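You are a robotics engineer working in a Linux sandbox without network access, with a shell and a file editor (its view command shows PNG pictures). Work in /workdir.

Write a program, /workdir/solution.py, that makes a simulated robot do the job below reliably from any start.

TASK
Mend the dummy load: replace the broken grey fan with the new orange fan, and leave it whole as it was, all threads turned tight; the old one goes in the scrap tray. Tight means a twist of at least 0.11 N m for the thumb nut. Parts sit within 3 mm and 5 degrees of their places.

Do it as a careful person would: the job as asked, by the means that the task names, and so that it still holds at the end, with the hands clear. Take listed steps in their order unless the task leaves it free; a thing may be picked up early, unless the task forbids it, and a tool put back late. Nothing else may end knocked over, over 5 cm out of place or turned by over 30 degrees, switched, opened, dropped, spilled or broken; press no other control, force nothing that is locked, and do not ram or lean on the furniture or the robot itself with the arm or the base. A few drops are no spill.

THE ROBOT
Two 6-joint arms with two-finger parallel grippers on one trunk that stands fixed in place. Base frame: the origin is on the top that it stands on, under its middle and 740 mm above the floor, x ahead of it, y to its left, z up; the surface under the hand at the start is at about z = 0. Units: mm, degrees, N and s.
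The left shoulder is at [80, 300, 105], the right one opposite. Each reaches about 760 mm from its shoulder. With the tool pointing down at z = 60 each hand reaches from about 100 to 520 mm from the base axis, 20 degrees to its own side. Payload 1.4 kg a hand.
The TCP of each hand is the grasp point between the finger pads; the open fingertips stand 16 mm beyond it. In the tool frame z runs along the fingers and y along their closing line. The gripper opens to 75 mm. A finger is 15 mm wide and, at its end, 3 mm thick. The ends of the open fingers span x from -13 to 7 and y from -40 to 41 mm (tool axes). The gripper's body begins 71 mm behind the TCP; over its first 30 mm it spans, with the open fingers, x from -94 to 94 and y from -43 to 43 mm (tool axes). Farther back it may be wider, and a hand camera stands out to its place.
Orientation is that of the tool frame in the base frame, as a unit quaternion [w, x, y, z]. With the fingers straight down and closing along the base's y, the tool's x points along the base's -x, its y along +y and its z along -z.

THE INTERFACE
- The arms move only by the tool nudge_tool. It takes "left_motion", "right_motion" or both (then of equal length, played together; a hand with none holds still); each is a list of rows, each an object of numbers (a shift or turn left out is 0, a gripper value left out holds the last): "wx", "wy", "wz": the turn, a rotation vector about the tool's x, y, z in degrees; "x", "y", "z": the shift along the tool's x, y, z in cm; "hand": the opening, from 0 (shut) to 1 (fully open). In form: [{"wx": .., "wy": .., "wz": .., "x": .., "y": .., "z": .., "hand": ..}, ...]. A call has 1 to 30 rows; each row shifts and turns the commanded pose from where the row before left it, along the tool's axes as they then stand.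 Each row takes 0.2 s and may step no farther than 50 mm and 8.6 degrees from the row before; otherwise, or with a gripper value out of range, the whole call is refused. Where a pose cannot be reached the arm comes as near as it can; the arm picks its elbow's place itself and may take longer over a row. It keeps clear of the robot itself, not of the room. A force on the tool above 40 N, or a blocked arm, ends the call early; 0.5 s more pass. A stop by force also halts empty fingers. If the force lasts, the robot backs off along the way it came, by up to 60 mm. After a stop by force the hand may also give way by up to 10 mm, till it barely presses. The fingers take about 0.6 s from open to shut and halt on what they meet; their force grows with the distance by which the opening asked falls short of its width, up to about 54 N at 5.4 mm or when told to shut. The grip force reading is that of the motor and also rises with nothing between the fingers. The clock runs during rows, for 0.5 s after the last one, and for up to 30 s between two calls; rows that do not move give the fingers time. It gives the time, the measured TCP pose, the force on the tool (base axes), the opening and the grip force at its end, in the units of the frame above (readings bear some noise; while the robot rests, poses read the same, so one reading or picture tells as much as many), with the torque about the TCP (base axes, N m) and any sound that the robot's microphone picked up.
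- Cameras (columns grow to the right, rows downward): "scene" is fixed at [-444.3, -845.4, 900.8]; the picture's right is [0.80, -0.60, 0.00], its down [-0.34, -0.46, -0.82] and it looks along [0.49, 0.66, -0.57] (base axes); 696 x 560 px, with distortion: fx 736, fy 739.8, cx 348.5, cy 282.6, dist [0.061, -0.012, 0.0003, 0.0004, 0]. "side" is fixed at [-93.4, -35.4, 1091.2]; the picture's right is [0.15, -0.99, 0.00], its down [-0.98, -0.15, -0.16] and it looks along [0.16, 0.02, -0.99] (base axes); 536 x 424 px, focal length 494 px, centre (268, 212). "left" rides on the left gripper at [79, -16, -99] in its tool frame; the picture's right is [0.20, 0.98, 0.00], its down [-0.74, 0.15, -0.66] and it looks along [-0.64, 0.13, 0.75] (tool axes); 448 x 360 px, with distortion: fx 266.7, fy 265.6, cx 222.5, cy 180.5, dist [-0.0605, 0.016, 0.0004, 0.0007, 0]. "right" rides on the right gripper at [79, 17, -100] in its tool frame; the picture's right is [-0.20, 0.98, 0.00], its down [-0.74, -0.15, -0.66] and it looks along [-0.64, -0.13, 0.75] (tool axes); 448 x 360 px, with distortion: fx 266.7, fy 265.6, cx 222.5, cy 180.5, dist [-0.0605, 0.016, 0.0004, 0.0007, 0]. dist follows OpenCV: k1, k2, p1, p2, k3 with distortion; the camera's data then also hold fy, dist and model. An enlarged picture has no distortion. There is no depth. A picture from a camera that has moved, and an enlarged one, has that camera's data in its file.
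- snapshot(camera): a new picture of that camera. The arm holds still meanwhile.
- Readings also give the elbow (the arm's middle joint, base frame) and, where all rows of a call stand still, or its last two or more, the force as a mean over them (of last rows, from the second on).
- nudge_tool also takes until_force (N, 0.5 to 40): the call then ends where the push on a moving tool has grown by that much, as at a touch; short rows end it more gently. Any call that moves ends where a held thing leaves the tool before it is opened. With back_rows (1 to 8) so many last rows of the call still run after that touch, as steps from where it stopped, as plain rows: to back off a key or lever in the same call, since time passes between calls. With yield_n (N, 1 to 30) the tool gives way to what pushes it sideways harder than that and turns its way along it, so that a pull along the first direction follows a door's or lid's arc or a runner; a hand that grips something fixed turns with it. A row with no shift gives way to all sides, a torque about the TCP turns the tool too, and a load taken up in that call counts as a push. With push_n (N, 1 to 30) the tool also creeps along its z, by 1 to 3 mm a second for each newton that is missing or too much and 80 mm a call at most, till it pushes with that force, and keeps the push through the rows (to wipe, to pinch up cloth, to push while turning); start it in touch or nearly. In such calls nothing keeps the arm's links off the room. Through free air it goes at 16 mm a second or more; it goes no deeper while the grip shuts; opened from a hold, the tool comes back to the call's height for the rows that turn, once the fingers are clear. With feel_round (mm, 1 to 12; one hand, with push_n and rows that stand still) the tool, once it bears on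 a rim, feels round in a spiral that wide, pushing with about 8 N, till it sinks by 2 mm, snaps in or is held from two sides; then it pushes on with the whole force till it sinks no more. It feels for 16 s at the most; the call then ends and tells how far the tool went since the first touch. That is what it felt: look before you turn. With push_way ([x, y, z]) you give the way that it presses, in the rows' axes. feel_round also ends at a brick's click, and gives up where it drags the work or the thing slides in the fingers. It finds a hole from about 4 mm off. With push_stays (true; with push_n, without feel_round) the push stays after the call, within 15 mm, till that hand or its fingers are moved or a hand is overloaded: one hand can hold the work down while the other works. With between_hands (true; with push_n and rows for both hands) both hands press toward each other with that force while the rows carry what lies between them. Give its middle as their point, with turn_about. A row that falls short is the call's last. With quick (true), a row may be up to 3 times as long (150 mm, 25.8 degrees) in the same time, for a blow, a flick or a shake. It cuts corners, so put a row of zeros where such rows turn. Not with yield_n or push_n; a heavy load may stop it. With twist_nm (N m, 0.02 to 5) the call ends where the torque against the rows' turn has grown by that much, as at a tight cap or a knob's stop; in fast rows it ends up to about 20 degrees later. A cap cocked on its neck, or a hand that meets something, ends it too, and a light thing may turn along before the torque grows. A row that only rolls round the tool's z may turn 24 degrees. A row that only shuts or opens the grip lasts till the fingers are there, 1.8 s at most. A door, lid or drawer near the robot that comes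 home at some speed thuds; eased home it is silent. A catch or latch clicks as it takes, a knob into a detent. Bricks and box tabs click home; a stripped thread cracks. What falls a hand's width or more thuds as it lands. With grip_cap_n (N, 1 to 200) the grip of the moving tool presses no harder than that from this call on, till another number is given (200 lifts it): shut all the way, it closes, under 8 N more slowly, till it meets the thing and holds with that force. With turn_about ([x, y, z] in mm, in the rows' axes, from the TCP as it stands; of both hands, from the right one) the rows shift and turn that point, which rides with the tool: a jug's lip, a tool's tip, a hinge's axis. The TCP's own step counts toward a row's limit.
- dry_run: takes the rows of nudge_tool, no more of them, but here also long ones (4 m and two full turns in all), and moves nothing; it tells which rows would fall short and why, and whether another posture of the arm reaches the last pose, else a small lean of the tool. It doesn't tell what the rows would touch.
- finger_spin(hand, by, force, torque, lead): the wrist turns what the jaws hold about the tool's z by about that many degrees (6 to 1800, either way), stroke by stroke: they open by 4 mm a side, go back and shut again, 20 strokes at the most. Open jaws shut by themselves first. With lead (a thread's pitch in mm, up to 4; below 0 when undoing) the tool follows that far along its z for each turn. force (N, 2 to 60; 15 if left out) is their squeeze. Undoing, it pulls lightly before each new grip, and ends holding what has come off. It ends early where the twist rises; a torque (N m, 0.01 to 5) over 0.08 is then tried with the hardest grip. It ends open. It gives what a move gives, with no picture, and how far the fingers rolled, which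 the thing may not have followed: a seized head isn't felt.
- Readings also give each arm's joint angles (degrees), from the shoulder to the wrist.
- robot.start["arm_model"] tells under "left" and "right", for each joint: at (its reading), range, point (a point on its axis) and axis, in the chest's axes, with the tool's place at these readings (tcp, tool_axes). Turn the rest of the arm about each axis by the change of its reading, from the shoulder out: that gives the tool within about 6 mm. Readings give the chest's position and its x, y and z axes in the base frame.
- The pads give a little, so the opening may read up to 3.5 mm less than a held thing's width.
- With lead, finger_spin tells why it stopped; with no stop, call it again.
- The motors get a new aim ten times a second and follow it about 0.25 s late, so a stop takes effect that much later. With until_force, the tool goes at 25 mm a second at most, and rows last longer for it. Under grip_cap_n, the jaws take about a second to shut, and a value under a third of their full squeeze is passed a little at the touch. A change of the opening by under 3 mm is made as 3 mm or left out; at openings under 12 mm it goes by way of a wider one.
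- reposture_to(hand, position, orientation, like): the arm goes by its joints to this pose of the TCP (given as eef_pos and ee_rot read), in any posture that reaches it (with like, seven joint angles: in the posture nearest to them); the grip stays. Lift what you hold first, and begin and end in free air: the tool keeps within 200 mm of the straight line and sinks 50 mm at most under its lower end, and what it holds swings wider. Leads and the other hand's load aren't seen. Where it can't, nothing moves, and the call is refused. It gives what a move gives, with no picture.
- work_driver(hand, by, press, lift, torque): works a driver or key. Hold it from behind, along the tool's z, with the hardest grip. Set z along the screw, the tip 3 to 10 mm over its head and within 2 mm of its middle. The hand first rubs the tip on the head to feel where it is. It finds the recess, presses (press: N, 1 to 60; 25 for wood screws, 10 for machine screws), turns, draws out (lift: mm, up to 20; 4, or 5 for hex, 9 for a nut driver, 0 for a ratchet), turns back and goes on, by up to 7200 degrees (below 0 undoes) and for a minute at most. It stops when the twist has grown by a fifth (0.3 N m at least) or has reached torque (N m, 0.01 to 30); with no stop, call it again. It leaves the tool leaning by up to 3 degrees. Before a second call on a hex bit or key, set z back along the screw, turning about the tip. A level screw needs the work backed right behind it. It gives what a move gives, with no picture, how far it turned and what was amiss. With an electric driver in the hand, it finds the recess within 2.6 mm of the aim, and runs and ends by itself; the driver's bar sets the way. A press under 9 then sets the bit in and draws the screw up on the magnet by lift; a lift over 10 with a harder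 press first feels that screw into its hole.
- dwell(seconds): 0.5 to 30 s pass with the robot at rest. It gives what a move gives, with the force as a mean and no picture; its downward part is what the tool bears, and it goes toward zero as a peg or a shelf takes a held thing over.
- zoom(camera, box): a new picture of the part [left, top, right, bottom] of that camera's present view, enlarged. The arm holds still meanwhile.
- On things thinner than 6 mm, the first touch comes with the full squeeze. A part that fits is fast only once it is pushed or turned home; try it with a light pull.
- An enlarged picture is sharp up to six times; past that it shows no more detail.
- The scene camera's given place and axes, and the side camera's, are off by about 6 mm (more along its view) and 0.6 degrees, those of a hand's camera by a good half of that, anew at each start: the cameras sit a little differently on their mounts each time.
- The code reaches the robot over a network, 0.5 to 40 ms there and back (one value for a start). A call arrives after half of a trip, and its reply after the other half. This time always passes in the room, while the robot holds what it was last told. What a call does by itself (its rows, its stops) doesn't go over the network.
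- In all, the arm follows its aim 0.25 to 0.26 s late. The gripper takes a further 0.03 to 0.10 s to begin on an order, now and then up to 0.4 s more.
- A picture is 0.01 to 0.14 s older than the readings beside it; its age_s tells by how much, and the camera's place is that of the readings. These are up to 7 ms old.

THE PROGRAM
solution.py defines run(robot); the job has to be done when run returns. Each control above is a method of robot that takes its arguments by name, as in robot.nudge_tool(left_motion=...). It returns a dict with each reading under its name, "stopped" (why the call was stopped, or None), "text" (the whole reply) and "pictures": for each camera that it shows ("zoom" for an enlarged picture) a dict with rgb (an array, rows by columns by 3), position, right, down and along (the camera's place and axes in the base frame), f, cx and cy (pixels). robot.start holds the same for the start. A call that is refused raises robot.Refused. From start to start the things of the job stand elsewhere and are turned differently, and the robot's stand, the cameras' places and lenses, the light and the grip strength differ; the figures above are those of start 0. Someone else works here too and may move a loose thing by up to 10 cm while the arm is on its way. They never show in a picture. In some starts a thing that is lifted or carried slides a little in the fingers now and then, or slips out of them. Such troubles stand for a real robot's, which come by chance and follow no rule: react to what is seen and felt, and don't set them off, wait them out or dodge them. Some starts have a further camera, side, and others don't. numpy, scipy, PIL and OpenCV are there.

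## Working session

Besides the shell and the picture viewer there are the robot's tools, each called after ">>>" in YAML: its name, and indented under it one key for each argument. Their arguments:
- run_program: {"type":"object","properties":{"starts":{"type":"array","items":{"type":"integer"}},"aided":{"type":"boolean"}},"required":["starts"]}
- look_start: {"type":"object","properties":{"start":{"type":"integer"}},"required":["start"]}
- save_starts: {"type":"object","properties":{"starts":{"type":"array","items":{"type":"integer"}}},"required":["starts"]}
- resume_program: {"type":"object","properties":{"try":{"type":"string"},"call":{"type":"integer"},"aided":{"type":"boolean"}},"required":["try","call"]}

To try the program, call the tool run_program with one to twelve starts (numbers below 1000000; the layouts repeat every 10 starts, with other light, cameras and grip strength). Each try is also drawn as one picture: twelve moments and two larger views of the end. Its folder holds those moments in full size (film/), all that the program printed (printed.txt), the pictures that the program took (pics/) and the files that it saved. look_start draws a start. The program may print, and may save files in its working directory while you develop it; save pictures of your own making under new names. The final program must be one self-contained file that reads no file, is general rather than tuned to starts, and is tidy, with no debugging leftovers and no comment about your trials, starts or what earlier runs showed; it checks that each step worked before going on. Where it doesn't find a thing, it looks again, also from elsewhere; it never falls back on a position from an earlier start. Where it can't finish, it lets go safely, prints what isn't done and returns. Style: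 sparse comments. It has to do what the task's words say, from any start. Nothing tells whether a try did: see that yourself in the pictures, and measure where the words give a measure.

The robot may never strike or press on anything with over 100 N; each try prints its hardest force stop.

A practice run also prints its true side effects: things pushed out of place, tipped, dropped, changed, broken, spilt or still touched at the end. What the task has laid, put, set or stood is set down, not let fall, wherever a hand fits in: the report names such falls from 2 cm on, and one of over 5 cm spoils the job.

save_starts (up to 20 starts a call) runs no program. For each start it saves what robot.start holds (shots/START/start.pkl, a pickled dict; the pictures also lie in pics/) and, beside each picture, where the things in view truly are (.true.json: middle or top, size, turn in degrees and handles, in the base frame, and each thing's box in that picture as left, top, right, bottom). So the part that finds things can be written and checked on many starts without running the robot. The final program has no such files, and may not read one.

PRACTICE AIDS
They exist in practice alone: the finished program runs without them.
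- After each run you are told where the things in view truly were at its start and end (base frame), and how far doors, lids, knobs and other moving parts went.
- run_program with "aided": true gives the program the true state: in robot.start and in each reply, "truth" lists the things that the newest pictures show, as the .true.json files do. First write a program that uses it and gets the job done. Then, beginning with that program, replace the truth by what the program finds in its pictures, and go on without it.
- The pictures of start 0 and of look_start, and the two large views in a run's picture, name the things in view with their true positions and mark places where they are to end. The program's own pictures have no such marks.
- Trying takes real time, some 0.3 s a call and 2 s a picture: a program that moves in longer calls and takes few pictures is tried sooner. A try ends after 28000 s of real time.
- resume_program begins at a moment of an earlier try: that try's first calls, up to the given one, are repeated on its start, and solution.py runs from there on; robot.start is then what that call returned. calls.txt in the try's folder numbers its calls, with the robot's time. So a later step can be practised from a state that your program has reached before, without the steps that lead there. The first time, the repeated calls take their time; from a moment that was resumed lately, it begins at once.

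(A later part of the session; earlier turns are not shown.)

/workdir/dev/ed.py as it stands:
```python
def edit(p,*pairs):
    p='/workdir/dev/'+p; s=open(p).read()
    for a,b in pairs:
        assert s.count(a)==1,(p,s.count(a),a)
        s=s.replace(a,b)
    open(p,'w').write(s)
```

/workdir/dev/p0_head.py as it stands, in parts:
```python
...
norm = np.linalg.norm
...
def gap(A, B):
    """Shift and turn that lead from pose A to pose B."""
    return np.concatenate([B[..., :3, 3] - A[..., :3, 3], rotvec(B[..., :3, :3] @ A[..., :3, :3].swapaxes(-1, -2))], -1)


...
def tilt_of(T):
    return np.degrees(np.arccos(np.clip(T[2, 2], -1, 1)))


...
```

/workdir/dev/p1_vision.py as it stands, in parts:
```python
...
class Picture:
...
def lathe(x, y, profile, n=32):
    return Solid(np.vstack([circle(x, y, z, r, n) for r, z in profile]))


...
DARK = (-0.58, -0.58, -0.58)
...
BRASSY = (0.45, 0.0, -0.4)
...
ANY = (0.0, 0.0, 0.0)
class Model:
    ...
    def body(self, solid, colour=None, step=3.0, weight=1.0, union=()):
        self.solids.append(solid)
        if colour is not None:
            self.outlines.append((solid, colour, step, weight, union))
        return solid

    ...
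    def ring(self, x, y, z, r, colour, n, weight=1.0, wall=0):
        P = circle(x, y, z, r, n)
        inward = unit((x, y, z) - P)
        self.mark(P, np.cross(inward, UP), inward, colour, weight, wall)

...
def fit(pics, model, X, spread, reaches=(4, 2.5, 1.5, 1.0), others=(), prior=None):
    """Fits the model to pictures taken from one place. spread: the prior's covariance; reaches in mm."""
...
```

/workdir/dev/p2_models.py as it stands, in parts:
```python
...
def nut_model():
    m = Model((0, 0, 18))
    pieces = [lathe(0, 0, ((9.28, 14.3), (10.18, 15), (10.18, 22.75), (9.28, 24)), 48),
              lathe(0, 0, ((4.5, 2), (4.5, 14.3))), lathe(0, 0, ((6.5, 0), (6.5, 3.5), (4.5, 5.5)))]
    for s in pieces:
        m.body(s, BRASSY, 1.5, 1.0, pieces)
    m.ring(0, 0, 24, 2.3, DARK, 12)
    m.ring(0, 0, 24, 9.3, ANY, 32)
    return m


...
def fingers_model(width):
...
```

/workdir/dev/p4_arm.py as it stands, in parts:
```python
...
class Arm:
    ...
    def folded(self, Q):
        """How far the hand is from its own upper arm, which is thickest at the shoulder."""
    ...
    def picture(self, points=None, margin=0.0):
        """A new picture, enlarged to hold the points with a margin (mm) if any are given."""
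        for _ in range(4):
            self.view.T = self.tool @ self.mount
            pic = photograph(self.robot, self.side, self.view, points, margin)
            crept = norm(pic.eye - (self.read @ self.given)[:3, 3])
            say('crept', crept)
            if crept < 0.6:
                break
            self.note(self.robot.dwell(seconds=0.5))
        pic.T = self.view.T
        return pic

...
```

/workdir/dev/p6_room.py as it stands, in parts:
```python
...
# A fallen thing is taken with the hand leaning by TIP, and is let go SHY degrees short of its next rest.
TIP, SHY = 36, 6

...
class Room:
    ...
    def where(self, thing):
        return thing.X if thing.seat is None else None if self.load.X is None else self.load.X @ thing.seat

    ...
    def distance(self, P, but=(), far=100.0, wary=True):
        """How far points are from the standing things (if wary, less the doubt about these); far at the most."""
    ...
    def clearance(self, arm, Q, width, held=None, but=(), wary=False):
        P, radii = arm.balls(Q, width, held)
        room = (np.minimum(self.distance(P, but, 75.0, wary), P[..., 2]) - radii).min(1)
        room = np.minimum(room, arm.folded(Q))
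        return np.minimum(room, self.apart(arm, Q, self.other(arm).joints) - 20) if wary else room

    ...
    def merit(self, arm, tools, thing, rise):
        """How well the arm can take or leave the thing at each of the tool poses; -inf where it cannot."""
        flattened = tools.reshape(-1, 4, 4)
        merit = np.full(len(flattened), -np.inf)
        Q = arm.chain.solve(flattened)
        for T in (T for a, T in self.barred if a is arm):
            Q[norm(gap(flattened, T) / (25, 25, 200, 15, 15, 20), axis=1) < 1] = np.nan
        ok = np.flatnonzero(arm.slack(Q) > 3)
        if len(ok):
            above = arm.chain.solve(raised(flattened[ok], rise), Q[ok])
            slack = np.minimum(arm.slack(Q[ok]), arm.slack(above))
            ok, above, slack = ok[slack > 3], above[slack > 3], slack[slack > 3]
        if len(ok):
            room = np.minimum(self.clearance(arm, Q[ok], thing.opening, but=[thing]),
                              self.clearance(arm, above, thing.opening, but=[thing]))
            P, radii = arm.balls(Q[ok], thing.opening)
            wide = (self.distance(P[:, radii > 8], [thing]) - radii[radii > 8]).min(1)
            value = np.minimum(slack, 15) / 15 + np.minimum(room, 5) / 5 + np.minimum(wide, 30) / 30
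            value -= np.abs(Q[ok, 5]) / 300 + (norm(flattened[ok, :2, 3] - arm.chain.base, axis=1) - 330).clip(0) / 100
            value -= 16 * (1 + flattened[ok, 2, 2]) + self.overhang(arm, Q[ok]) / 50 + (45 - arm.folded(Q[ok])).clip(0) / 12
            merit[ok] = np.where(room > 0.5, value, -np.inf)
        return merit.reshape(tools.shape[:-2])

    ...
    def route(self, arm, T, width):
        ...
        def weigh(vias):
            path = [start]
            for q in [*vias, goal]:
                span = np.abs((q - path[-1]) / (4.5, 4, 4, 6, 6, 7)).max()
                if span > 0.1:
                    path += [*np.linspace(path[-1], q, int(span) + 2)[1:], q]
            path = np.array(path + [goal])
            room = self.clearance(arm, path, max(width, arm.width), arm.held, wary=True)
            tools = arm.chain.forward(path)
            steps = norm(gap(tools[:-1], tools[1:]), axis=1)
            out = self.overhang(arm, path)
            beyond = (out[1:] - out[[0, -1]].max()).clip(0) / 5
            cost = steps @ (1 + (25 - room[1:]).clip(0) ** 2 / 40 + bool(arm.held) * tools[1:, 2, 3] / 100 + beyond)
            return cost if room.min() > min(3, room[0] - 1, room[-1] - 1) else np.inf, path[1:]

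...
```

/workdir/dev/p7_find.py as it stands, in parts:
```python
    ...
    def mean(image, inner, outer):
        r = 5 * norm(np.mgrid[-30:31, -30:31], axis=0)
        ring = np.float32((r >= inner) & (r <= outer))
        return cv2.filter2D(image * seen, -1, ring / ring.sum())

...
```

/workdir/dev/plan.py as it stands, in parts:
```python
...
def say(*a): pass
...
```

```bash
cd /workdir; cat runs/024_start3/printed.txt | cut -c1-400 | head -14; dev/log 024_start3 105 200 200 | grep -v -E "crept|dwell" | cut -c1-170 | head -70
```

```text
   #95 nudge_tool {} w=34.2 thud

#96 DROP thumb nut at [217. 180. 108.] #96 TROUBLE Lost('the thumb nut is not where it was')
#100 found k0 [237. 183.  18.] tilt 0 truth [([313.0, 322.0, 88.0], 0), ([255.0, 187.0, 12.0], 0)] #112 OK t=163 
#115 DROP thumb nut at [220. 179.  69.] #115 TROUBLE Lost('the thumb nut is not where it was')
#124 found k2 [239. 178.  10.] tilt 90 truth [([313.0, 322.0, 88.0], 0), ([249.0, 182.0, 10.0], 90)] #132 TROUBLE Lost('the thumb nut is not where it was')
#142 found k2 [236. 179.  10.] tilt 90 truth [([313.0, 322.0, 88.0], 0), ([249.0, 182.0, 10.0], 90)] #150 TROUBLE Lost('the thumb nut is not where it was')
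#166 found k2 [236. 179.  10.] tilt 90 truth [([313.0, 322.0, 88.0], 0), ([249.0, 182.0, 10.0], 90)] #230 OK t=285    #232 nudge_tool {} w=34.2 thud

#233 DROP thumb nut at [218. 180.  69.] #233 TROUBLE Lost('the thumb nut is not where it was')
#246 found k0 [213. 182.  18.] tilt 0 truth [([313.0, 322.0, 88.0], 0), ([230.0, 186.0, 12.0], 0)] #267 OK t=320    #269 nudge_tool {} w=34.2 thud

#270 DROP thumb nut at [217. 183.  84.] #270 TROUBLE Lost('the thumb nut is not where it was')
#279 found k0 [218. 183.  18.] tilt 0 truth [([313.0, 322.0, 88.0], 0), ([235.0, 187.0, 12.0], 0)] #297 OK t=351    #299 nudge_tool {} w=34.2 thud
#106 t=155.0 left rows=2 p=[254.9, 179.7, 54.0] F=[1.4, -1.0, 0.4] Mz=-0.02 w=34.2 g=0.1
#107 t=156.4 left rows=4 p=[254.5, 180.4, 30.0] F=[-0.8, -0.5, 1.2] Mz=-0.04 w=34.2 g=0.0
 0108_014_measure share=0.82 n=104 d=[-0.13 0.12 0.81 -0.1 -0.16 -0.08] 
#109 t=157.6 left rows=1 {'grip_cap_n': 40} p=[255.1, 179.9, 29.7] F=[-1.4, 0.3, 4.1] Mz=-0.03 w=19.0 g=39.0
#110 t=159.7 left rows=8 p=[255.8, 180.6, 71.8] F=[-0.4, 0.4, -1.5] Mz=0.0 w=19.0 g=39.2
 0111_015_in_hand share=0.94 n=68 d=[-1.09 -0.08 0.4 -0.17 0.23 0.14] 
#112 t=163.3 left rows=14 p=[374.9, 286.2, 137.2] F=[-3.0, -0.2, -2.4] Mz=0.01 w=19.0 g=38.9
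#113 t=164.2 left rows=2 p=[375.3, 286.2, 126.6] F=[2.1, -0.5, 0.8] Mz=0.03 w=19.0 g=38.9
#114 t=168.1 left rows=16 p=[235.3, 172.5, 98.2] F=[0.4, 0.6, 1.0] Mz=-0.04 w=34.0 g=0.0
 TROUBLE Lost('the thumb nut is not where it was') Traceback (most recent call last):
 stopped = self.nudge(rows[i:i + 30], **options)
 print(f'\n#{PROXY.n} DROP {t.name} at {t.X[:3,3].round()}',end=' '); raise Lost(t)
 dum[342,303,41]y-79t0 ora[135,28,13]y62t0 fan[342,303,81]y-79t0 thu[313,322,88]y-79t0 thu[249,182,10]y83t90 gre[339,302,61]y-79t0 scr[436,555,14]y-111t0
#116 t=170.4 reposture_to left rows=0 p=[235.3, 172.9, 98.4] F=[0.1, -0.8, -0.2] Mz=-0.03 w=34.0 g=0.1
#117 t=171.3 left rows=1 p=[235.4, 173.4, 98.4] F=[0.5, -0.9, -0.8] Mz=0.0 w=44.0 g=0.0
#118 t=172.6 left rows=4 p=[235.3, 173.1, 136.4] F=[-0.4, 0.4, -2.6] Mz=0.01 w=44.0 g=0.1
 identify thumb nut left [235. 175. 0.] 0 0.3118956614628454 97 [233.62 176.61 0. ] 2.482843201384921
 identify thumb nut left [235. 175. 0.] 1 0.4813025751955032 91 [222. 180.34 6.28] -9.152391339370967
 identify thumb nut left [235. 175. 0.] 2 0.7786124985729074 92 [220.78 180.32 10.16] -7.973872216881759
 identify thumb nut left [235. 175. 0.] 3 0.29099170607937663 55 [242.38 177.61 24. ] 2.5595510833278494
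#125 t=179.9 left rows=14 p=[259.4, 173.4, 47.3] F=[-2.5, 0.2, 0.1] Mz=-0.04 w=36.0 g=0.1
 0126_016_measure share=0.64 n=110 d=[-2.02 1.97 1.01 -0.97 -0.62 1.89] 
#127 t=181.5 left rows=3 p=[254.3, 177.6, 32.4] F=[-0.2, -0.7, 0.9] Mz=-0.04 w=36.0 g=0.0
 0128_017_measure share=0.65 n=88 d=[ 0.08 -0.2 0.54 -1.69 0.36 -1.06] 
#129 t=182.5 left rows=2 p=[259.2, 175.1, 33.2] F=[-3.3, 1.6, 0.4] Mz=0.01 w=36.0 g=0.0
#130 t=183.4 left rows=2 p=[252.4, 177.1, 31.8] F=[0.3, -0.3, 0.9] Mz=-0.07 w=36.0 g=0.0
#131 t=184.8 left rows=4 p=[254.4, 175.9, 8.8] F=[1.3, -0.8, 1.7] Mz=-0.01 w=36.0 g=0.1
 0132_018_measure share=0.54 n=86 d=[-0.87 0.03 -0.02 -0.93 1.04 -0.15] 
 TROUBLE Lost('the thumb nut is not where it was') Traceback (most recent call last):
 T = raised(self.look(arm, thing) @ grasp, height)
 dum[342,303,41]y-79t0 ora[135,28,13]y62t0 fan[342,303,81]y-79t0 thu[313,322,88]y-79t0 thu[249,182,10]y83t90 gre[339,302,61]y-79t0 scr[436,555,14]y-111t0
#133 t=185.8 left rows=1 p=[254.3, 173.8, 9.2] F=[1.8, -1.6, 4.0] Mz=-0.03 w=45.7 g=0.1
#134 t=187.1 left rows=4 p=[257.0, 173.3, 44.1] F=[-0.2, 0.5, -0.7] Mz=0.03 w=46.1 g=0.0
 identify thumb nut left [235. 180. 0.] 0 0.30351532294933076 87 [233.24 179.16 0. ] 1.4522723249876734
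 identify thumb nut left [235. 180. 0.] 1 0.4313867307061879 121 [218.95 182.09 6.28] -6.563235165526246
 identify thumb nut left [235. 180. 0.] 2 0.5147495004583819 115 [218.5 181.47 10.16] -7.75982039473274
 identify thumb nut left [235. 180. 0.] 3 0.2960349988197875 43 [233.43 180.22 24. ] -4.012418006901587
 identify thumb nut scene [260. 190. 0.] 0 0.25860579525704763 110 [262.9 191.72 0. ] -2.11460428942398
 identify thumb nut scene [260. 190. 0.] 1 0.4266594803128732 93 [251.3 201. 6.28] -15.534327297010696
 identify thumb nut scene [260. 190. 0.] 2 0.752463295022026 91 [246.79 195.97 10.16] -5.984818998847598
 identify thumb nut scene [260. 190. 0.] 3 0.24218050622076154 76 [270.72 200.84 24. ] 6.344607518252109
 identify thumb nut side [240. 205. 0.] 0 0.3133598001032354 120 [243.61 205.56 0. ] -1.2507834448417603
 identify thumb nut side [240. 205. 0.] 1 0.35083081082856904 121 [225.43 177.97 6.28] 1.8991929656433502
 identify thumb nut side [240. 205. 0.] 2 0.6938043139969061 115 [222.98 174.42 10.16] -11.648920511652582
 identify thumb nut side [240. 205. 0.] 3 0.3163534187418763 93 [236.01 169.65 24. ] 0.3718944534469956
 identify thumb nut scene [395. 415. 0.] 0 0.3213591094164293 115 [398.89 390.2 0. ] 0.19928690658518455
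 identify thumb nut scene [395. 415. 0.] 1 0.38431318904335493 88 [383.56 408.65 6.28] 35.07224393177727
 identify thumb nut scene [395. 415. 0.] 2 0.38298148132910187 74 [385.1 404.47 10.16] 46.69205459367463
 identify thumb nut scene [395. 415. 0.] 3 0.2808325623326726 83 [360.24 405. 24. ] 1.4165006859807927
 identify thumb nut side [ -10. -280. 0.] 0 0.19176639097063294 122 [ 9.31 -281.43 0. ] 0.5398258498273142
 identify thumb nut side [ -10. -280. 0.] 1 0.2477712246130578 85 [ -18.26 -326.44 6.28] -61.689717934625605
 identify thumb nut side [ -10. -280. 0.] 2 0.48374649475279813 113 [ -31.87 -368.33 10.16] -16.52510384500906
 identify thumb nut side [ -10. -280. 0.] 3 0.31957250997284986 94 [ -12.64 -352.23 24. ] -1.1015038443495822
#143 t=199.5 left rows=5 p=[254.3, 175.7, 46.0] F=[2.8, -0.9, -0.9] Mz=0.04 w=35.4 g=0.1
 0144_019_measure share=0.68 n=91 d=[ 0.32 0.04 0.39 -1.32 0.67 -0.62] 
#145 t=201.0 left rows=3 p=[253.9, 176.2, 32.4] F=[-0.6, -0.1, 0.7] Mz=-0.02 w=35.4 g=0.0
 0148_020_measure share=0.61 n=93 d=[ 0.71 0.68 0.46 -1.77 0.26 0.97] 
#149 t=203.5 left rows=4 p=[255.7, 177.7, 10.0] F=[-1.0, -0.2, 1.5] Mz=-0.05 w=35.4 g=0.1
 0150_021_measure share=0.53 n=88 d=[ 0.03 0.44 0.01 -0.37 0.11 0.49] 
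 TROUBLE Lost('the thumb nut is not where it was') Traceback (most recent call last):
 T = raised(self.look(arm, thing) @ grasp, height)
 dum[342,303,41]y-79t0 ora[135,28,13]y62t0 fan[342,303,81]y-79t0 thu[313,322,88]y-79t0 thu[249,182,10]y83t90 gre[339,302,61]y-79t0 scr[436,555,14]y-111t0
#151 t=204.5 left rows=1 p=[256.0, 177.8, 9.4] F=[-0.4, -0.1, 1.6] Mz=-0.01 w=45.4 g=0.1
#152 t=205.8 left rows=4 p=[259.1, 177.1, 43.9] F=[-0.1, -0.7, -1.9] Mz=-0.05 w=45.4 g=0.0
 identify thumb nut left [235. 180. 0.] 0 0.2600947904582902 86 [233.59 179.35 0. ] 0.36821476043292656
 identify thumb nut left [235. 180. 0.] 1 0.39041808287742813 122 [219.05 182.1 6.28] -5.445309359191534
 identify thumb nut left [235. 180. 0.] 2 0.607811879837423 116 [218.61 181.39 10.16] -7.238011110246248
 identify thumb nut left [235. 180. 0.] 3 0.22556007430144842 43 [243.27 179.15 24. ] 0.21281848895087738
 identify thumb nut scene [260. 190. 0.] 0 0.2770779791379008 109 [262.93 191.64 0. ] 0.7520263599630364
 identify thumb nut scene [260. 190. 0.] 1 0.4282488870538645 93 [251.25 200.95 6.28] -15.541929833870915
```

```bash
cd /workdir; cat runs/024_start9/printed.txt | cut -c1-300 | tail -22; dev/log 024_start9 395 470 200 | grep -v -E "crept|dwell" | cut -c1-170 | head -70
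```

```text
#467 TROUBLE Trouble('there is no room to put the thumb nut down')
#467 TROUBLE Trouble('there is no room to put the thumb nut down')
#467 TROUBLE Trouble('there is no room to put the thumb nut down')
#467 TROUBLE Trouble('there is no room to put the thumb nut down')
#467 TROUBLE Trouble('there is no room to put the thumb nut down')
#467 TROUBLE Trouble('there is no room to put the thumb nut down')
Traceback (most recent call last):
  File "solution.py", line 2078, in run
    for arm in j.arms: j.insist(j.withdraw,arm)
                       ~~~~~~~~^^^^^^^^^^^^^^^^
  File "solution.py", line 1938, in insist
    return step(*things)
  File "solution.py", line 1948, in withdraw
    self.set_down(arm, self.parking(arm.held, arm))
                       ~~~~~~~~~~~~^^^^^^^^^^^^^^^
  File "solution.py", line 1526, in parking
    raise Trouble(f"there is no room to put the {thing.name} down")
<run_path>.Trouble: there is no room to put the thumb nut down
#395 t=442.9 left rows=16 p=[195.7, 95.4, 131.7] F=[1.7, -1.4, 1.6] Mz=0.0 w=18.9 g=36.6
#396 t=443.8 left rows=2 p=[196.6, 94.1, 124.3] F=[2.2, -0.8, 1.1] Mz=0.04 w=18.9 g=36.7
#397 t=446.6 left rows=10 p=[270.7, 172.5, 94.3] F=[-0.9, 0.4, 0.4] Mz=0.03 w=33.9 g=0.0
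 TROUBLE Lost('the thumb nut is not where it was') Traceback (most recent call last):
 stopped = self.nudge(rows[i:i + 30], **options)
 print(f'\n#{PROXY.n} DROP {t.name} at {t.X[:3,3].round()}',end=' '); raise Lost(t)
 dum[167,125,41]y-68t0 ora[186,-73,13]y153t0 fan[167,124,81]y-68t0 thu[135,139,88]y-68t0 thu[294,144,12]y-105t180 gre[164,123,61]y-68t0 scr[219,392,14]y-90t0
#399 t=448.9 reposture_to left rows=0 p=[270.3, 172.2, 94.6] F=[0.3, 0.2, 0.5] Mz=0.03 w=33.9 g=0.0
#400 t=449.6 left rows=1 p=[270.3, 172.3, 94.6] F=[-0.2, -1.0, 0.9] Mz=0.01 w=44.2 g=0.0
#401 t=450.9 left rows=4 p=[268.1, 173.1, 127.5] F=[-1.1, -0.3, -0.3] Mz=0.02 w=44.2 g=0.1
 identify thumb nut left [280. 150. 0.] 0 0.2780742707058687 100 [281.74 145.58 0. ] 7.022776485016043
 identify thumb nut left [280. 150. 0.] 1 0.40397542336755166 112 [292.12 131.36 6.28] 125.51279215534086
 identify thumb nut left [280. 150. 0.] 2 0.36828342590867885 95 [266.55 140.56 10.16] 11.017171917373714
 identify thumb nut left [280. 150. 0.] 3 0.8639056967385252 63 [283.21 143.71 24. ] -1.1494362459814695
#408 t=458.5 left rows=17 p=[286.7, 127.2, 51.8] F=[1.0, 0.0, 1.1] Mz=0.01 w=33.9 g=0.1
 0409_082_measure share=0.96 n=43 d=[-2.75 0.05 -0.78 1.47 3.46 -3.31] 
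#410 t=459.9 left rows=3 p=[283.5, 127.5, 33.5] F=[-0.2, 0.3, 1.1] Mz=-0.01 w=33.9 g=0.0
 0411_083_measure share=0.82 n=43 d=[-0.04 -0.47 -0.57 -0.1 -1.26 0.04] 
#412 t=461.1 left rows=3 p=[282.4, 127.4, 36.1] F=[1.1, -2.0, -0.2] Mz=0.01 w=33.9 g=0.0
#413 t=462.0 left rows=2 p=[283.3, 127.1, 35.8] F=[1.1, -1.9, -0.6] Mz=0.06 w=33.9 g=0.0
#414 t=463.3 left rows=4 p=[281.9, 128.6, 13.1] F=[-0.9, 0.5, 3.9] Mz=0.08 w=34.2 g=0.6
 0415_084_measure share=0.73 n=42 d=[ 0.09 -0.12 -0.64 -1.75 -4.42 0.01] 
#416 t=464.3 left rows=2 p=[280.8, 129.0, 15.7] F=[1.3, -4.2, 1.6] Mz=0.0 w=34.2 g=0.1
#417 t=465.2 left rows=2 p=[282.0, 130.1, 15.1] F=[0.0, -3.0, 2.6] Mz=0.01 w=33.9 g=0.1
 0418_085_measure share=0.84 n=50 d=[ 0.66 1.57 -0.21 0.02 0.25 0.06] 
#419 t=466.2 left rows=2 p=[285.0, 129.4, 12.7] F=[-0.9, 1.8, 1.6] Mz=0.05 w=33.9 g=0.1
#420 t=467.2 left rows=2 p=[284.5, 127.8, 13.1] F=[-0.5, 1.4, 0.3] Mz=0.05 w=33.9 g=0.1
 0421_086_measure share=0.72 n=43 d=[-1.24 -1.07 -0.31 0.22 -0.18 -0.01] 
#422 t=469.1 left rows=1 {'grip_cap_n': 40} p=[284.5, 127.9, 13.3] F=[0.2, -0.5, 1.1] Mz=0.01 w=19.2 g=32.6
#423 t=471.2 left rows=8 p=[284.0, 127.7, 49.9] F=[-0.4, -0.7, -2.7] Mz=0.03 w=19.2 g=32.8
 0426_087_in_hand share=0.81 n=25 d=[-0.12 -0. -0.56 -0.37 -0.27 -0. ] 
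#427 t=477.2 left rows=21 p=[288.3, 43.7, 63.0] F=[-0.7, 0.5, 0.5] Mz=0.05 w=19.2 g=32.4
 0435_088_in_hand share=0.80 n=25 d=[ 0.05 -0.3 0.03 -0.1 -0.04 0.05] 
 bare 64 0
#444 t=486.9 left rows=4 p=[288.5, 41.3, 32.6] F=[1.4, 0.4, 2.1] Mz=0.03 w=19.2 g=33.2
#445 t=488.2 left rows=4 p=[290.1, 42.6, 25.4] F=[-1.3, 1.2, 3.6] Mz=0.06 w=19.2 g=32.8
#446 t=489.0 reposture_to left rows=0 p=[289.8, 42.3, 25.8] F=[-0.1, -0.6, 1.7] Mz=0.03 w=19.2 g=32.6
#447 t=489.9 left rows=1 p=[289.7, 42.1, 25.8] F=[0.0, 1.0, 0.4] Mz=0.0 w=35.2 g=0.0
#448 t=491.2 left rows=4 p=[288.3, 43.4, 60.4] F=[-0.3, 0.1, -2.6] Mz=0.0 w=35.2 g=0.0
#449 t=497.2 left rows=23 p=[290.4, 24.8, 59.6] F=[-0.9, 0.9, 0.9] Mz=-0.02 w=35.2 g=0.1
 0450_089_measure share=0.64 n=89 d=[ -2.24 3.61 -1.12 -14.21 -1.98 0. ] 
#451 t=500.2 left rows=7 p=[287.3, 29.8, 57.9] F=[1.1, -2.3, -0.1] Mz=0.0 w=35.2 g=0.0
 0452_090_measure share=0.67 n=94 d=[ 1.43 0.95 0.17 -0.28 0.12 -0.03] 
#453 t=501.4 left rows=3 p=[290.8, 30.8, 44.4] F=[0.1, -0.9, 1.1] Mz=0.03 w=35.2 g=0.1
 0454_091_measure share=0.65 n=92 d=[-0.53 0.35 -0.83 -2.63 -0.83 -0.11] 
#455 t=502.5 left rows=2 p=[288.5, 30.7, 43.6] F=[1.7, -2.1, 0.5] Mz=-0.02 w=35.2 g=0.1
#456 t=503.4 left rows=2 p=[287.7, 34.8, 44.0] F=[0.0, -1.9, -0.5] Mz=0.04 w=35.2 g=0.0
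#457 t=504.7 left rows=4 p=[288.2, 31.6, 19.5] F=[-0.3, 0.4, 1.4] Mz=0.05 w=35.2 g=0.1
 0458_092_measure share=0.68 n=94 d=[-0.14 0.33 -1.39 -4.38 -1.76 -0.25] 
#459 t=505.7 left rows=2 p=[288.7, 31.4, 21.3] F=[1.0, -3.3, 0.4] Mz=0.04 w=35.2 g=0.0
#460 t=506.7 left rows=2 p=[286.3, 33.9, 19.0] F=[-0.3, 0.7, 1.7] Mz=0.05 w=35.2 g=0.1
 0461_093_measure share=0.69 n=92 d=[-0.82 0.95 -1.43 -4.04 -1.54 -0.26] 
#462 t=508.8 left rows=1 {'grip_cap_n': 40} p=[285.4, 35.3, 17.8] F=[-0.8, 0.0, 2.0] Mz=0.01 w=19.5 g=32.3
#463 t=511.0 left rows=8 p=[284.9, 35.9, 57.7] F=[0.9, -0.4, -1.7] Mz=0.01 w=19.5 g=32.9
 0464_094_in_hand share=0.65 n=60 d=[ 0.03 -1.68 1.08 2.91 -0.66 -2.1 ] 
 TROUBLE Trouble('the thumb nut cannot be put there as it is held') Traceback (most recent call last):
 dum[167,125,41]y-68t0 ora[186,-73,13]y153t0 fan[167,124,81]y-68t0 thu[135,139,88]y-68t0 thu[290,51,48]y149t81 gre[164,123,61]y-68t0 scr[219,392,14]y-90t0
#465 t=512.4 left rows=4 p=[284.2, 36.5, 91.5] F=[0.3, 0.3, -2.3] Mz=0.0 w=19.5 g=32.5
 TROUBLE Trouble('there is no room to put the thumb nut down') Traceback (most recent call last):
 dum[167,125,41]y-68t0 ora[186,-73,13]y153t0 fan[167,124,81]y-68t0 thu[135,139,88]y-68t0 thu[290,52,82]y149t81 gre[164,123,61]y-68t0 scr[219,392,14]y-90t0
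#466 t=515.8 left rows=4 p=[283.4, 37.8, 121.8] F=[-2.1, 3.1, -1.7] Mz=0.0 w=19.5 g=33.1
 TROUBLE Trouble('there is no room to put the thumb nut down') Traceback (most recent call last):
 dum[167,125,41]y-68t0 ora[186,-73,13]y153t0 fan[167,124,81]y-68t0 thu[135,139,88]y-68t0 thu[289,53,113]y149t82 gre[164,123,61]y-68t0 scr[219,392,14]y-90t0
#467 t=519.0 left rows=3 p=[283.2, 37.6, 138.1] F=[-0.8, 2.1, -2.7] Mz=0.01 w=19.5 g=32.1
 TROUBLE Trouble('there is no room to put the thumb nut down') Traceback (most recent call last):
 dum[167,125,41]y-68t0 ora[186,-73,13]y153t0 fan[167,124,81]y-68t0 thu[135,139,88]y-68t0 thu[289,53,130]y150t82 gre[164,123,61]y-68t0 scr[219,392,14]y-90t0
 TROUBLE Trouble('there is no room to put the thumb nut down') Traceback (most recent call last):
 dum[167,125,41]y-68t0 ora[186,-73,13]y153t0 fan[167,124,81]y-68t0 thu[135,139,88]y-68t0 thu[289,53,130]y150t82 gre[164,123,61]y-68t0 scr[219,392,14]y-90t0
 TROUBLE Trouble('there is no room to put the thumb nut down') Traceback (most recent call last):
 dum[167,125,41]y-68t0 ora[186,-73,13]y153t0 fan[167,124,81]y-68t0 thu[135,139,88]y-68t0 thu[289,53,130]y150t82 gre[164,123,61]y-68t0 scr[219,392,14]y-90t0
```

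```bash
cd /workdir; python3 - <<'E'
import cv2,glob,numpy as np
fs=[glob.glob(f'runs/024_start3/fits/{n}*jpg')[0] for n in('0126','0132','0150')]+[glob.glob(f'runs/024_start9/fits/{n}*jpg')[0] for n in('0450','0461','0464')]
ims=[cv2.resize(cv2.imread(f),(560,450),interpolation=cv2.INTER_AREA) for f in fs]
cv2.imwrite('v/a.png',np.vstack([np.hstack(ims[:3]),np.hstack(ims[3:])]))
E
```

```text
(no output)
```

View /workdir/v/a.png

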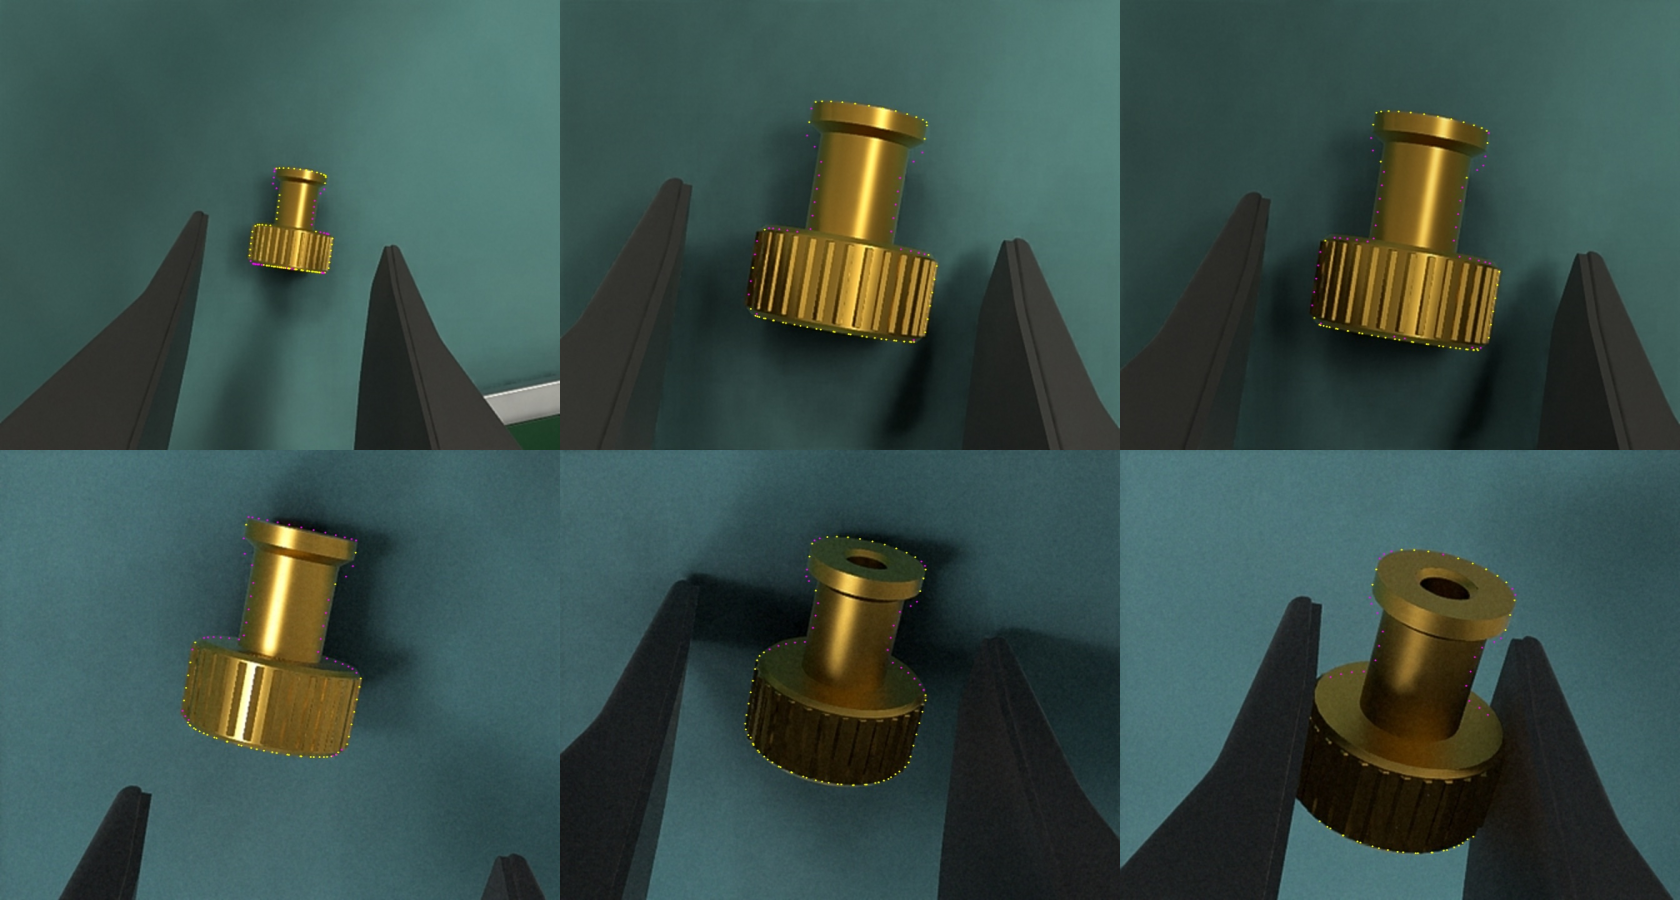

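```bash
cd /workdir; cat > dev/t.py <<'E'
import pickle,glob
def mkpic(d):
    T=d['T']; return Picture(dict(rgb=d['rgb'],position=T[:3,3],right=T[:3,0],down=T[:3,1],along=T[:3,2],f=d['f'][0],fy=d['f'][1],cx=d['c'][0]+.5,cy=d['c'][1]+.5,dist=d['dist']))
names=[('024_start3',n) for n in('0128','0132','0148','0150','0108')]+[('024_start9',n) for n in('0450','0452','0454','0458','0461','0411','0418')]+[('024_start4',n) for n in('0126','0130','0133','0145','0149')]
data=[]
for run,n in names:
    d=pickle.load(open(glob.glob(f'/workdir/runs/{run}/fits/{n}*pkl')[0],'rb')); data.append((mkpic(d['pics'][0]),d['X'],d['tool']))
def model(p):
    stem,foot,f1,f2,h0,h1,hr0,h2=p
    m = Model((0, 0, 18))
    pieces = [lathe(0, 0, ((hr0, h0), (10.18, h1), (10.18, h2), (9.28, 24)), 48),
              lathe(0, 0, ((stem, 2), (stem, h0))), lathe(0, 0, ((foot, 0), (foot, f1), (stem, f2)))]
    for s in pieces: m.body(s, BRASSY, 1.5, 1.0, pieces)
    m.ring(0, 0, 24, 2.3, DARK, 12); m.ring(0, 0, 24, 9.3, ANY, 32)
    return m
def score(p,show=False):
    m=model(p); s=[fit([pic],m,X,[2,2,2,6,6,6],(1.5,1,1),[(fingers_model(35),tool)]).share for pic,X,tool in data]
    if show: print(np.round(s,2))
    return np.mean(s)
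p=np.array([4.5,6.5,3.5,5.5,14.3,15,9.28,22.75]); print(score(p,1))
p=np.array([5,6.5,2.8,3.8,14.3,15,9.28,22.75]); best=score(p,1)
for step in (.4,.2):
    for i in range(len(p)):
        for sgn in (1,-1):
            while True:
                q=p.copy(); q[i]+=sgn*step; s=score(q)
                if s>best+.001: p,best=q,s
                else: break
    print(p,best)
score(p,1)
E
time dev/mk dev/t.py
```

```text
[0.65 0.55 0.63 0.55 0.83 0.64 0.67 0.63 0.71 0.71 0.84 0.81 0.65 0.64 0.73 0.85 0.85]
0.7028255022632897
[0.78 0.67 0.72 0.67 0.83 0.76 0.79 0.73 0.83 0.81 0.84 0.82 0.79 0.74 0.84 0.87 0.87]
[ 5.    6.1   2.    3.4  14.7  15.    8.88 22.75] 0.8221886692028127
[ 5.    6.3   2.    3.4  14.7  14.8   8.88 22.95] 0.8398034267627268
[0.91 0.8  0.89 0.8  0.82 0.8  0.82 0.8  0.84 0.85 0.83 0.79 0.86 0.87 0.8  0.91 0.88]
real	0m7.615s
user	0m7.741s
sys	0m0.064s
```

```bash
cd /workdir; cat >> dev/t.py <<'E'
E
python3 - <<'E'
s=open('/workdir/dev/t.py').read()
s=s[:s.index('p=np.array([4.5')]+'''
old=model([4.5,6.5,3.5,5.5,14.3,15,9.28,22.75]); P=[5,6.3,2.2,3.4,14.6,15,9.2,22.9]; new=model(P); print(score(P,1))
for kind in('in_hand',):
  out=[]
  for f in sorted(glob.glob(f'/workdir/runs/024_start[189]/fits/*{kind}.pkl')):
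    d=pickle.load(open(f,'rb')); pic=mkpic(d['pics'][0]); o=[(fingers_model(19.2),d['tool'])]
    a,b=(fit([pic],m,d['guess'],d['spread'],(3,2,1.5,1),o) for m in(old,new))
    if tilt_of(a.X)<10: out.append([a.share,b.share,*gap(a.X,b.X)])
  out=np.array(out); print(len(out),out.mean(0),out.std(0))
'''
open('/workdir/dev/t.py','w').write(s)
E
dev/mk dev/t.py
```

```text
[0.89 0.78 0.86 0.77 0.83 0.79 0.81 0.8  0.82 0.82 0.84 0.79 0.79 0.81 0.84 0.92 0.9 ]
0.8270325380542107
21 [ 0.87  0.88 -0.07 -0.18  0.2  -0.14  0.14  0.  ] [0.07 0.05 0.18 0.26 0.11 0.44 0.26 0.13]
```

```bash
cd /workdir; cat runs/024_start6/printed.txt | cut -c1-300 | head -12; dev/log 024_start6 120 165 200 | grep -v -E "crept|dwell" | cut -c1-170 | head -30; ls runs/024_start6/pics | tail -12; cat dev/plan_tip.py
```

```text
   #134 nudge_tool {} w=34.2 thud

#135 DROP thumb nut at [243. -95. 110.] #135 TROUBLE Lost('the thumb nut is not where it was')
#161 found k1 [224. -66.  11.] tilt 76 truth [([160.0, 13.0, 88.0], 0), ([224.0, -73.0, 12.0], 57)] #161 TROUBLE Trouble('no hand can bring the thumb nut to its place')
#161 TROUBLE Trouble('no hand can bring the thumb nut to its place')
#161 TROUBLE Trouble('no hand can bring the thumb nut to its place')
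#161 TROUBLE Trouble('no hand can bring the thumb nut to its place')
#161 TROUBLE Trouble('no hand can bring the thumb nut to its place')
#161 TROUBLE Trouble('no hand can bring the thumb nut to its place')
GAVE UP Trouble('no hand can bring the thumb nut to its place') dum[170,-21,41]y-119t0 ora[243,-321,13]y28t0 fan[170,-21,81]y-119t0 thu[160,13,88]y-119t0 thu[224,-73,12]y66t57 gre[167,-20,61]y-119t0 scr[256,260,14]y-82t0
[end #161 t=181] wall 491
#120 t=153.2 right rows=2 p=[184.0, -56.6, 112.1] F=[2.1, 1.8, 1.8] Mz=0.02 w=35.0 g=0.1
 grip [-1.15 0.05 -0.63 -0.3 0.39 0.25]
#121 t=154.7 right rows=1 {'grip_cap_n': 30} p=[183.8, -56.9, 112.1] F=[1.3, 2.9, 1.9] Mz=-0.02 w=19.2 g=28.7
#122 t=157.8 right rows=13 {'quick': True, 'twist_nm': 0.3} p=[185.8, -55.2, 115.1] F=[-0.6, 1.7, 2.4] Mz=-0.03 w=19.2 g=28.7
#123 t=159.2 right rows=4 p=[185.6, -56.2, 119.5] F=[-0.8, -0.3, -1.9] Mz=-0.04 w=19.2 g=28.6
 pull 5 4.318017607324634 [-0.8, -0.3, -1.9]
#124 t=160.3 right rows=3 p=[185.5, -56.5, 127.9] F=[-0.3, -1.0, -1.4] Mz=0.08 w=19.2 g=28.3
 0132_011_in_hand share=0.83 n=66 d=[-0.88 -0.15 0.77 0.7 2.19 -0.01] 
#133 t=165.5 right rows=2 p=[185.3, -56.0, 127.5] F=[0.2, 2.0, 0.9] Mz=0.03 w=19.2 g=28.2
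#134 t=170.6 right rows=22 p=[243.5, -103.6, 145.0] F=[-0.8, -2.7, -2.0] Mz=0.0 w=34.2 g=0.0 {'heard': 'thud'}
 TROUBLE Lost('the thumb nut is not where it was') Traceback (most recent call last):
 stopped = self.nudge(rows[i:i + 30], **options)
 print(f'\n#{PROXY.n} DROP {t.name} at {t.X[:3,3].round()}',end=' '); raise Lost(t)
 dum[170,-21,41]y-119t0 ora[243,-321,13]y28t0 fan[170,-21,81]y-119t0 thu[160,13,88]y-119t0 thu[224,-73,12]y66t57 gre[167,-20,61]y-119t0 scr[256,260,14]y-82t0
 identify thumb nut right [225. -70. 0.] 0 0.2942981409203476 98 [225.6 -68.36 0. ] 2.7504983668290173
 identify thumb nut right [225. -70. 0.] 1 0.5256447286087766 90 [236.72 -78.65 6.28] 134.40677753985878
 identify thumb nut right [225. -70. 0.] 2 0.43861151147229915 93 [238.38 -78.67 10.16] 131.71777950667422
 identify thumb nut right [225. -70. 0.] 3 0.2843641750313471 56 [223.52 -60.59 24. ] -0.9105713867457483
 identify thumb nut scene [200. -90. 0.] 0 0.2241170354182347 117 [198.72 -97.61 0. ] 4.419521603269848
 identify thumb nut scene [200. -90. 0.] 1 0.43819422739381053 95 [210.77 -95.46 6.28] 100.15054148854308
 identify thumb nut scene [200. -90. 0.] 2 0.7466300224527693 90 [211.21 -96.09 10.16] 100.73174395835618
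 identify thumb nut scene [200. -90. 0.] 3 0.24439438373424993 86 [210.45 -75.85 24. ] -2.3486098718051993
 identify thumb nut scene [ 187.43 -102.32 13.5 ] 0 0.2314868863630816 116 [ 185.11 -101.38 13.5 ] 2.0164784519610532
 identify thumb nut scene [ 187.43 -102.32 13.5 ] 1 0.4165395792875829 95 [ 198.31 -108.19 19.78] 104.78244120950322
 identify thumb nut scene [ 187.43 -102.32 13.5 ] 2 0.656899400359185 90 [ 199.39 -108.06 23.66] 101.29229923259274
 identify thumb nut scene [ 187.43 -102.32 13.5 ] 3 0.24308196863452075 85 [198.18 -88.23 37.5 ] -0.8273051279613981
 identify thumb nut side [215. -70. 0.] 0 0.4368589656369481 97 [211.51 -69.57 0. ] 3.5633167180289727
 identify thumb nut side [215. -70. 0.] 1 0.36349050983782094 117 [229.91 -78.7 6.28] 154.07276265585793
 identify thumb nut side [215. -70. 0.] 2 0.4300393578069594 93 [201.07 -54.83 10.16] -50.29854541532651
 identify thumb nut side [215. -70. 0.] 3 0.5913121040133444 54 [216.2 -71.89 24. ] 6.614512993318184
181_zoom.json
181_zoom.png
183_zoom.json
183_zoom.png
184_zoom.json
184_zoom.png
185_zoom.json
185_zoom.png
186_zoom.json
186_zoom.png
187_zoom.json
187_zoom.png
exec(open('/workdir/dev/plan.py').read().split("if __name__")[0])
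import traceback
_lg=Job.let_go
def let_go(s,arm):
    t=_lg(s,arm)
    if t.X[2,3]<30:
        k=t.fallen; F=t.X@inv(t.rest); LOG.append(f'[k{k} tilt{tilt_of(F):.0f} z{F[2,3]:.1f} lean{180-tilt_of(arm.tool):.0f}]'); t.X=flat(*F[:2,3],0,yaw_of(F))@t.rest
    return t
Job.let_go=let_go
for seed in [int(a) for a in sys.argv[1:] if a.isdigit()]:
  for n in range(10):
    rng=np.random.default_rng(seed*100+n); j=setup(n); r=j.room; j.choose_main()
    for name,f,thing in j.steps()[1:-2]: f(thing)
    nut=r.nuts[0]; X0=nut.X; k=rng.integers(1,4)
    for _ in range(200):
        nut.X=flat(*(X0[:2,3]+rng.uniform(-70,70,2)),0,rng.uniform(0,360))@nut.rests[k]; P=apply(nut.X,nut.lattice)
        if r.distance(P,[nut],wary=False).min()>1 and within(r.table,P).all(): break
    LOG.clear(); t=time.time(); LOG.append(f'k{k} at {nut.X[:2,3].round()} gap {r.distance(P,[nut],wary=False).min():.0f}')
    try: j.mount(nut)
    except Trouble as e:
        LOG.append(f'FAIL {e}')
        if VERB: traceback.print_exc()
    print(seed,n,f'{time.time()-t:.0f}s',' '.join(LOG))
```

```bash
cd /workdir/dev; cat ed.py; python3 - <<'E'
from ed import edit
edit('p2_models.py',('''    pieces = [lathe(0, 0, ((9.28, 14.3), (10.18, 15), (10.18, 22.75), (9.28, 24)), 48),
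              lathe(0, 0, ((4.5, 2), (4.5, 14.3))), lathe(0, 0, ((6.5, 0), (6.5, 3.5), (4.5, 5.5)))]''',
'''    pieces = [lathe(0, 0, ((9.2, 14.6), (10.18, 15), (10.18, 22.9), (9.28, 24)), 48),
              lathe(0, 0, ((5, 2), (5, 14.6))), lathe(0, 0, ((6.3, 0), (6.3, 2.2), (5, 3.4)))]'''))
edit('p4_arm.py',('''            crept = norm(pic.eye - (self.read @ self.given)[:3, 3])
            say('crept', crept)
            if crept < 0.6:
                break
''','''            say('crept', norm(pic.eye - (self.read @ self.given)[:3, 3]))
            if norm(pic.eye - (self.read @ self.given)[:3, 3]) < 2:
                break
'''))
edit('p6_room.py',('TIP, SHY = 36, 6','TIP, SHY = 36, 10'),
('''        room = (np.minimum(self.distance(P, but, 75.0, wary), P[..., 2]) - radii).min(1)
        room = np.minimum(room, arm.folded(Q))''','''        # The farther from the fingertips, the less exactly the hand's place is known.
        room = (np.minimum(self.distance(P, but, 75.0, wary), P[..., 2]) - radii - 8 * (radii > 12)).min(1)
        room = np.minimum(room, arm.folded(Q))'''),
('''            merit[ok] = np.where(room > 0.5, value, -np.inf)''','''            merit[ok] = np.where(room > (-2.5 if arm.held is thing else 0.5), value, -np.inf)'''),
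('''            return cost if room.min() > min(3, room[0] - 1, room[-1] - 1) else np.inf, path[1:]''',
'''            way = np.r_[0, np.cumsum(steps)]
            least = np.minimum(room[0] - 1 + way / 15, room[-1] - 1 + (way[-1] - way) / 15).clip(None, 3)
            return cost if np.all(room > least) else np.inf, path[1:]'''))
E
cd ..; cat dev/plan.py | head -90
```

```text
def edit(p,*pairs):
    p='/workdir/dev/'+p; s=open(p).read()
    for a,b in pairs:
        assert s.count(a)==1,(p,s.count(a),a)
        s=s.replace(a,b)
    open(p,'w').write(s)
VERB='-v' in sys.argv
def say(*a): pass
def brief(): pass
class R:
    def __init__(s,st): s.start=st
    Refused=KeyError
LOG=[]
def tele(self,path,still=1,width=None,**o):
    self.q=np.array(path[-1])-self.offset; self.aim=self.q
    if self.slack(np.array(path)).min()<1: LOG.append('SLACK %.0f'%self.slack(np.array(path)).min())
    if width is not None: self.width=width
    return 'x' if o.get('twist_nm',1)<.2 else None
Arm.follow=tele; Arm.resync=lambda s:None; Arm.nudge=lambda s,*a,**k:None
def _set(s,T,*a,**k): s.go(T); return True
class _Z(dict):
    def __missing__(s,k): return [0,0,0]
Arm.reply=property(lambda s:_Z(),lambda s,v:None)
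Arm.settle=_set
def _cal(s): s.calibrated=True; return 1
Arm.calibrate=_cal
Eyes.measure=lambda s,arm,model,guess,*a,**k:guess
Eyes.in_hand=lambda s,*a,**k:True
class PJ(Job):
    def take(s,arm,thing,grasp):
        def g(w,f=None): arm.width=w or thing.width
        arm.grip=g; LOG.append(f'{arm.side[0]}:{thing.name[:5]}'+('/' if grasp[2,2]>-.99 else '')+('^' if grasp[2,3]>30 else '')+'f%d'%arm.folded(arm.chain.solve(s.room.where(thing)@grasp)[None])[0]); Job.take(s,arm,thing,grasp)
    def bear_down(s,arm,T): s.slide(arm,T); LOG.append('@%d,%d'%(T[0,3],T[1,3]))
    def unscrew(s,nut):
        arm=s.main
        def g(w,f=None): arm.width=w or 20
        arm.grip=g; Job.unscrew(s,nut)
    def rest(s,arm,q):
        Job.rest(s,arm,q); LOG.append('rest:%s%d,%d'%(arm.side[0],*arm.tool[:2,3]))
    def start_thread(s,arm,place):
        a=heading(arm.tool); g=arm.grip; arm.grip=lambda *a:0; Job.start_thread(s,arm,place); arm.grip=g; LOG.append('s%d'%((a-heading(arm.tool))%360)); return True
    def screw(s,nut):
        arm=s.main
        def g(w,f=None): arm.width=w or 20
        arm.grip=g; Job.screw(s,nut)
    def tighten(s,*a): return True
    def look_on_load(s,arm,thing): return gap(thing.home,thing.seat)*(thing not in s.room.nuts)
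    def twist(s,arm): return 1
    def bare(s,*a): return True
    def travel(s,arm,T,width=None):
        Job.travel(s,arm,T,width)
_route=Room.route
def route(s,arm,T,width):
    try: p=_route(s,arm,T,width)
    except Trouble:
        def who(q):
            P,rad=arm.balls(q[None],max(width,arm.width),arm.held)
            d={t.name:(s.distance(P,[u for u in s.things if u is not t])-rad)[0] for t in s.standing()}
            k=min(d,key=lambda k:d[k].min()); return f'{k} {d[k].min():.0f} ball {d[k].argmin()} all {s.clearance(arm,q[None],width,arm.held,wary=True)[0]:.0f} q {q.round()}'
        LOG.append(f'\n   from {arm.tool[:3,3].round()} [{who(arm.joints)}]\n   to {T[:3,3].round()} [{who(arm.chain.solve(T))}]\n'); raise
    c=s.clearance(arm,p,max(width,arm.width),arm.held,wary=True)
    o=s.overhang(arm,p).max()
    if o>15: LOG.append(f'(o{o:.0f})')
    if c.min()<8: LOG.append(f'(c{c.min():.0f})')
    return p
Room.route=route
def setup(n,rng=None):
    st=start_of(n); j=PJ(R(st)); r=j.room
    for a in j.arms:
        def g(w,f=None,a=a): a.width=w or 20
        a.grip=g
    for t,name in((r.load,'dummy load'),(r.new,'new orange fan'),(r.tray,'scrap tray'),(r.leaflet,'fan leaflet')):
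        t.X=true_pose(st,name) if any(x['name']==name for x in st['truth']) else flat(-180,20,0,90)
    r.table=table_outline([Picture(st['pictures'][k]) for k in('scene','side')],np.array([70.,110,110]))
    if rng is not None:
        for t in (r.load,r.new,r.tray):
            X0=t.X
            for _ in range(200):
                t.X=flat(*(X0[:2,3]+rng.uniform(-70,70,2)),0,rng.uniform(0,360)); P=apply(t.X,t.lattice)
                if r.distance(P,[t]).min()>10 and (P[:,:2]@r.table[:,:2].T+r.table[:,2]).max()<0 and min(norm(P[:,:2]-a.chain.base,axis=1).min() for a in j.arms)>100: break
            else: t.X=X0
    j.eyes.move_anchor(r.load.X,VAGUE); return j
if __name__=='__main__':
  import traceback
  seeds=[int(a) for a in sys.argv[1:] if a.isdigit()] or [0]
  for seed in seeds:
   for n in range(10):
    j=setup(n,np.random.default_rng(seed*100+n) if seed else None); LOG.clear(); t=time.time()
    try:
        j.choose_main(); LOG.append(f'main={j.main.side[0]} {[int(np.ptp(j.roll_range(j.main,u))) for u in j.room.nuts]}')
        for name,f,thing in j.steps()[1:]: f(thing)
    except Trouble as e:
        LOG.append(f'FAIL {f.__name__} {e} load {j.room.load.X[:2,3]} new {j.room.new.X[:2,3]} tray {j.room.tray.X[:2,3]}')
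        if VERB: traceback.print_exc()
    print(seed,n,f'{time.time()-t:.0f}s',' '.join(LOG))
```

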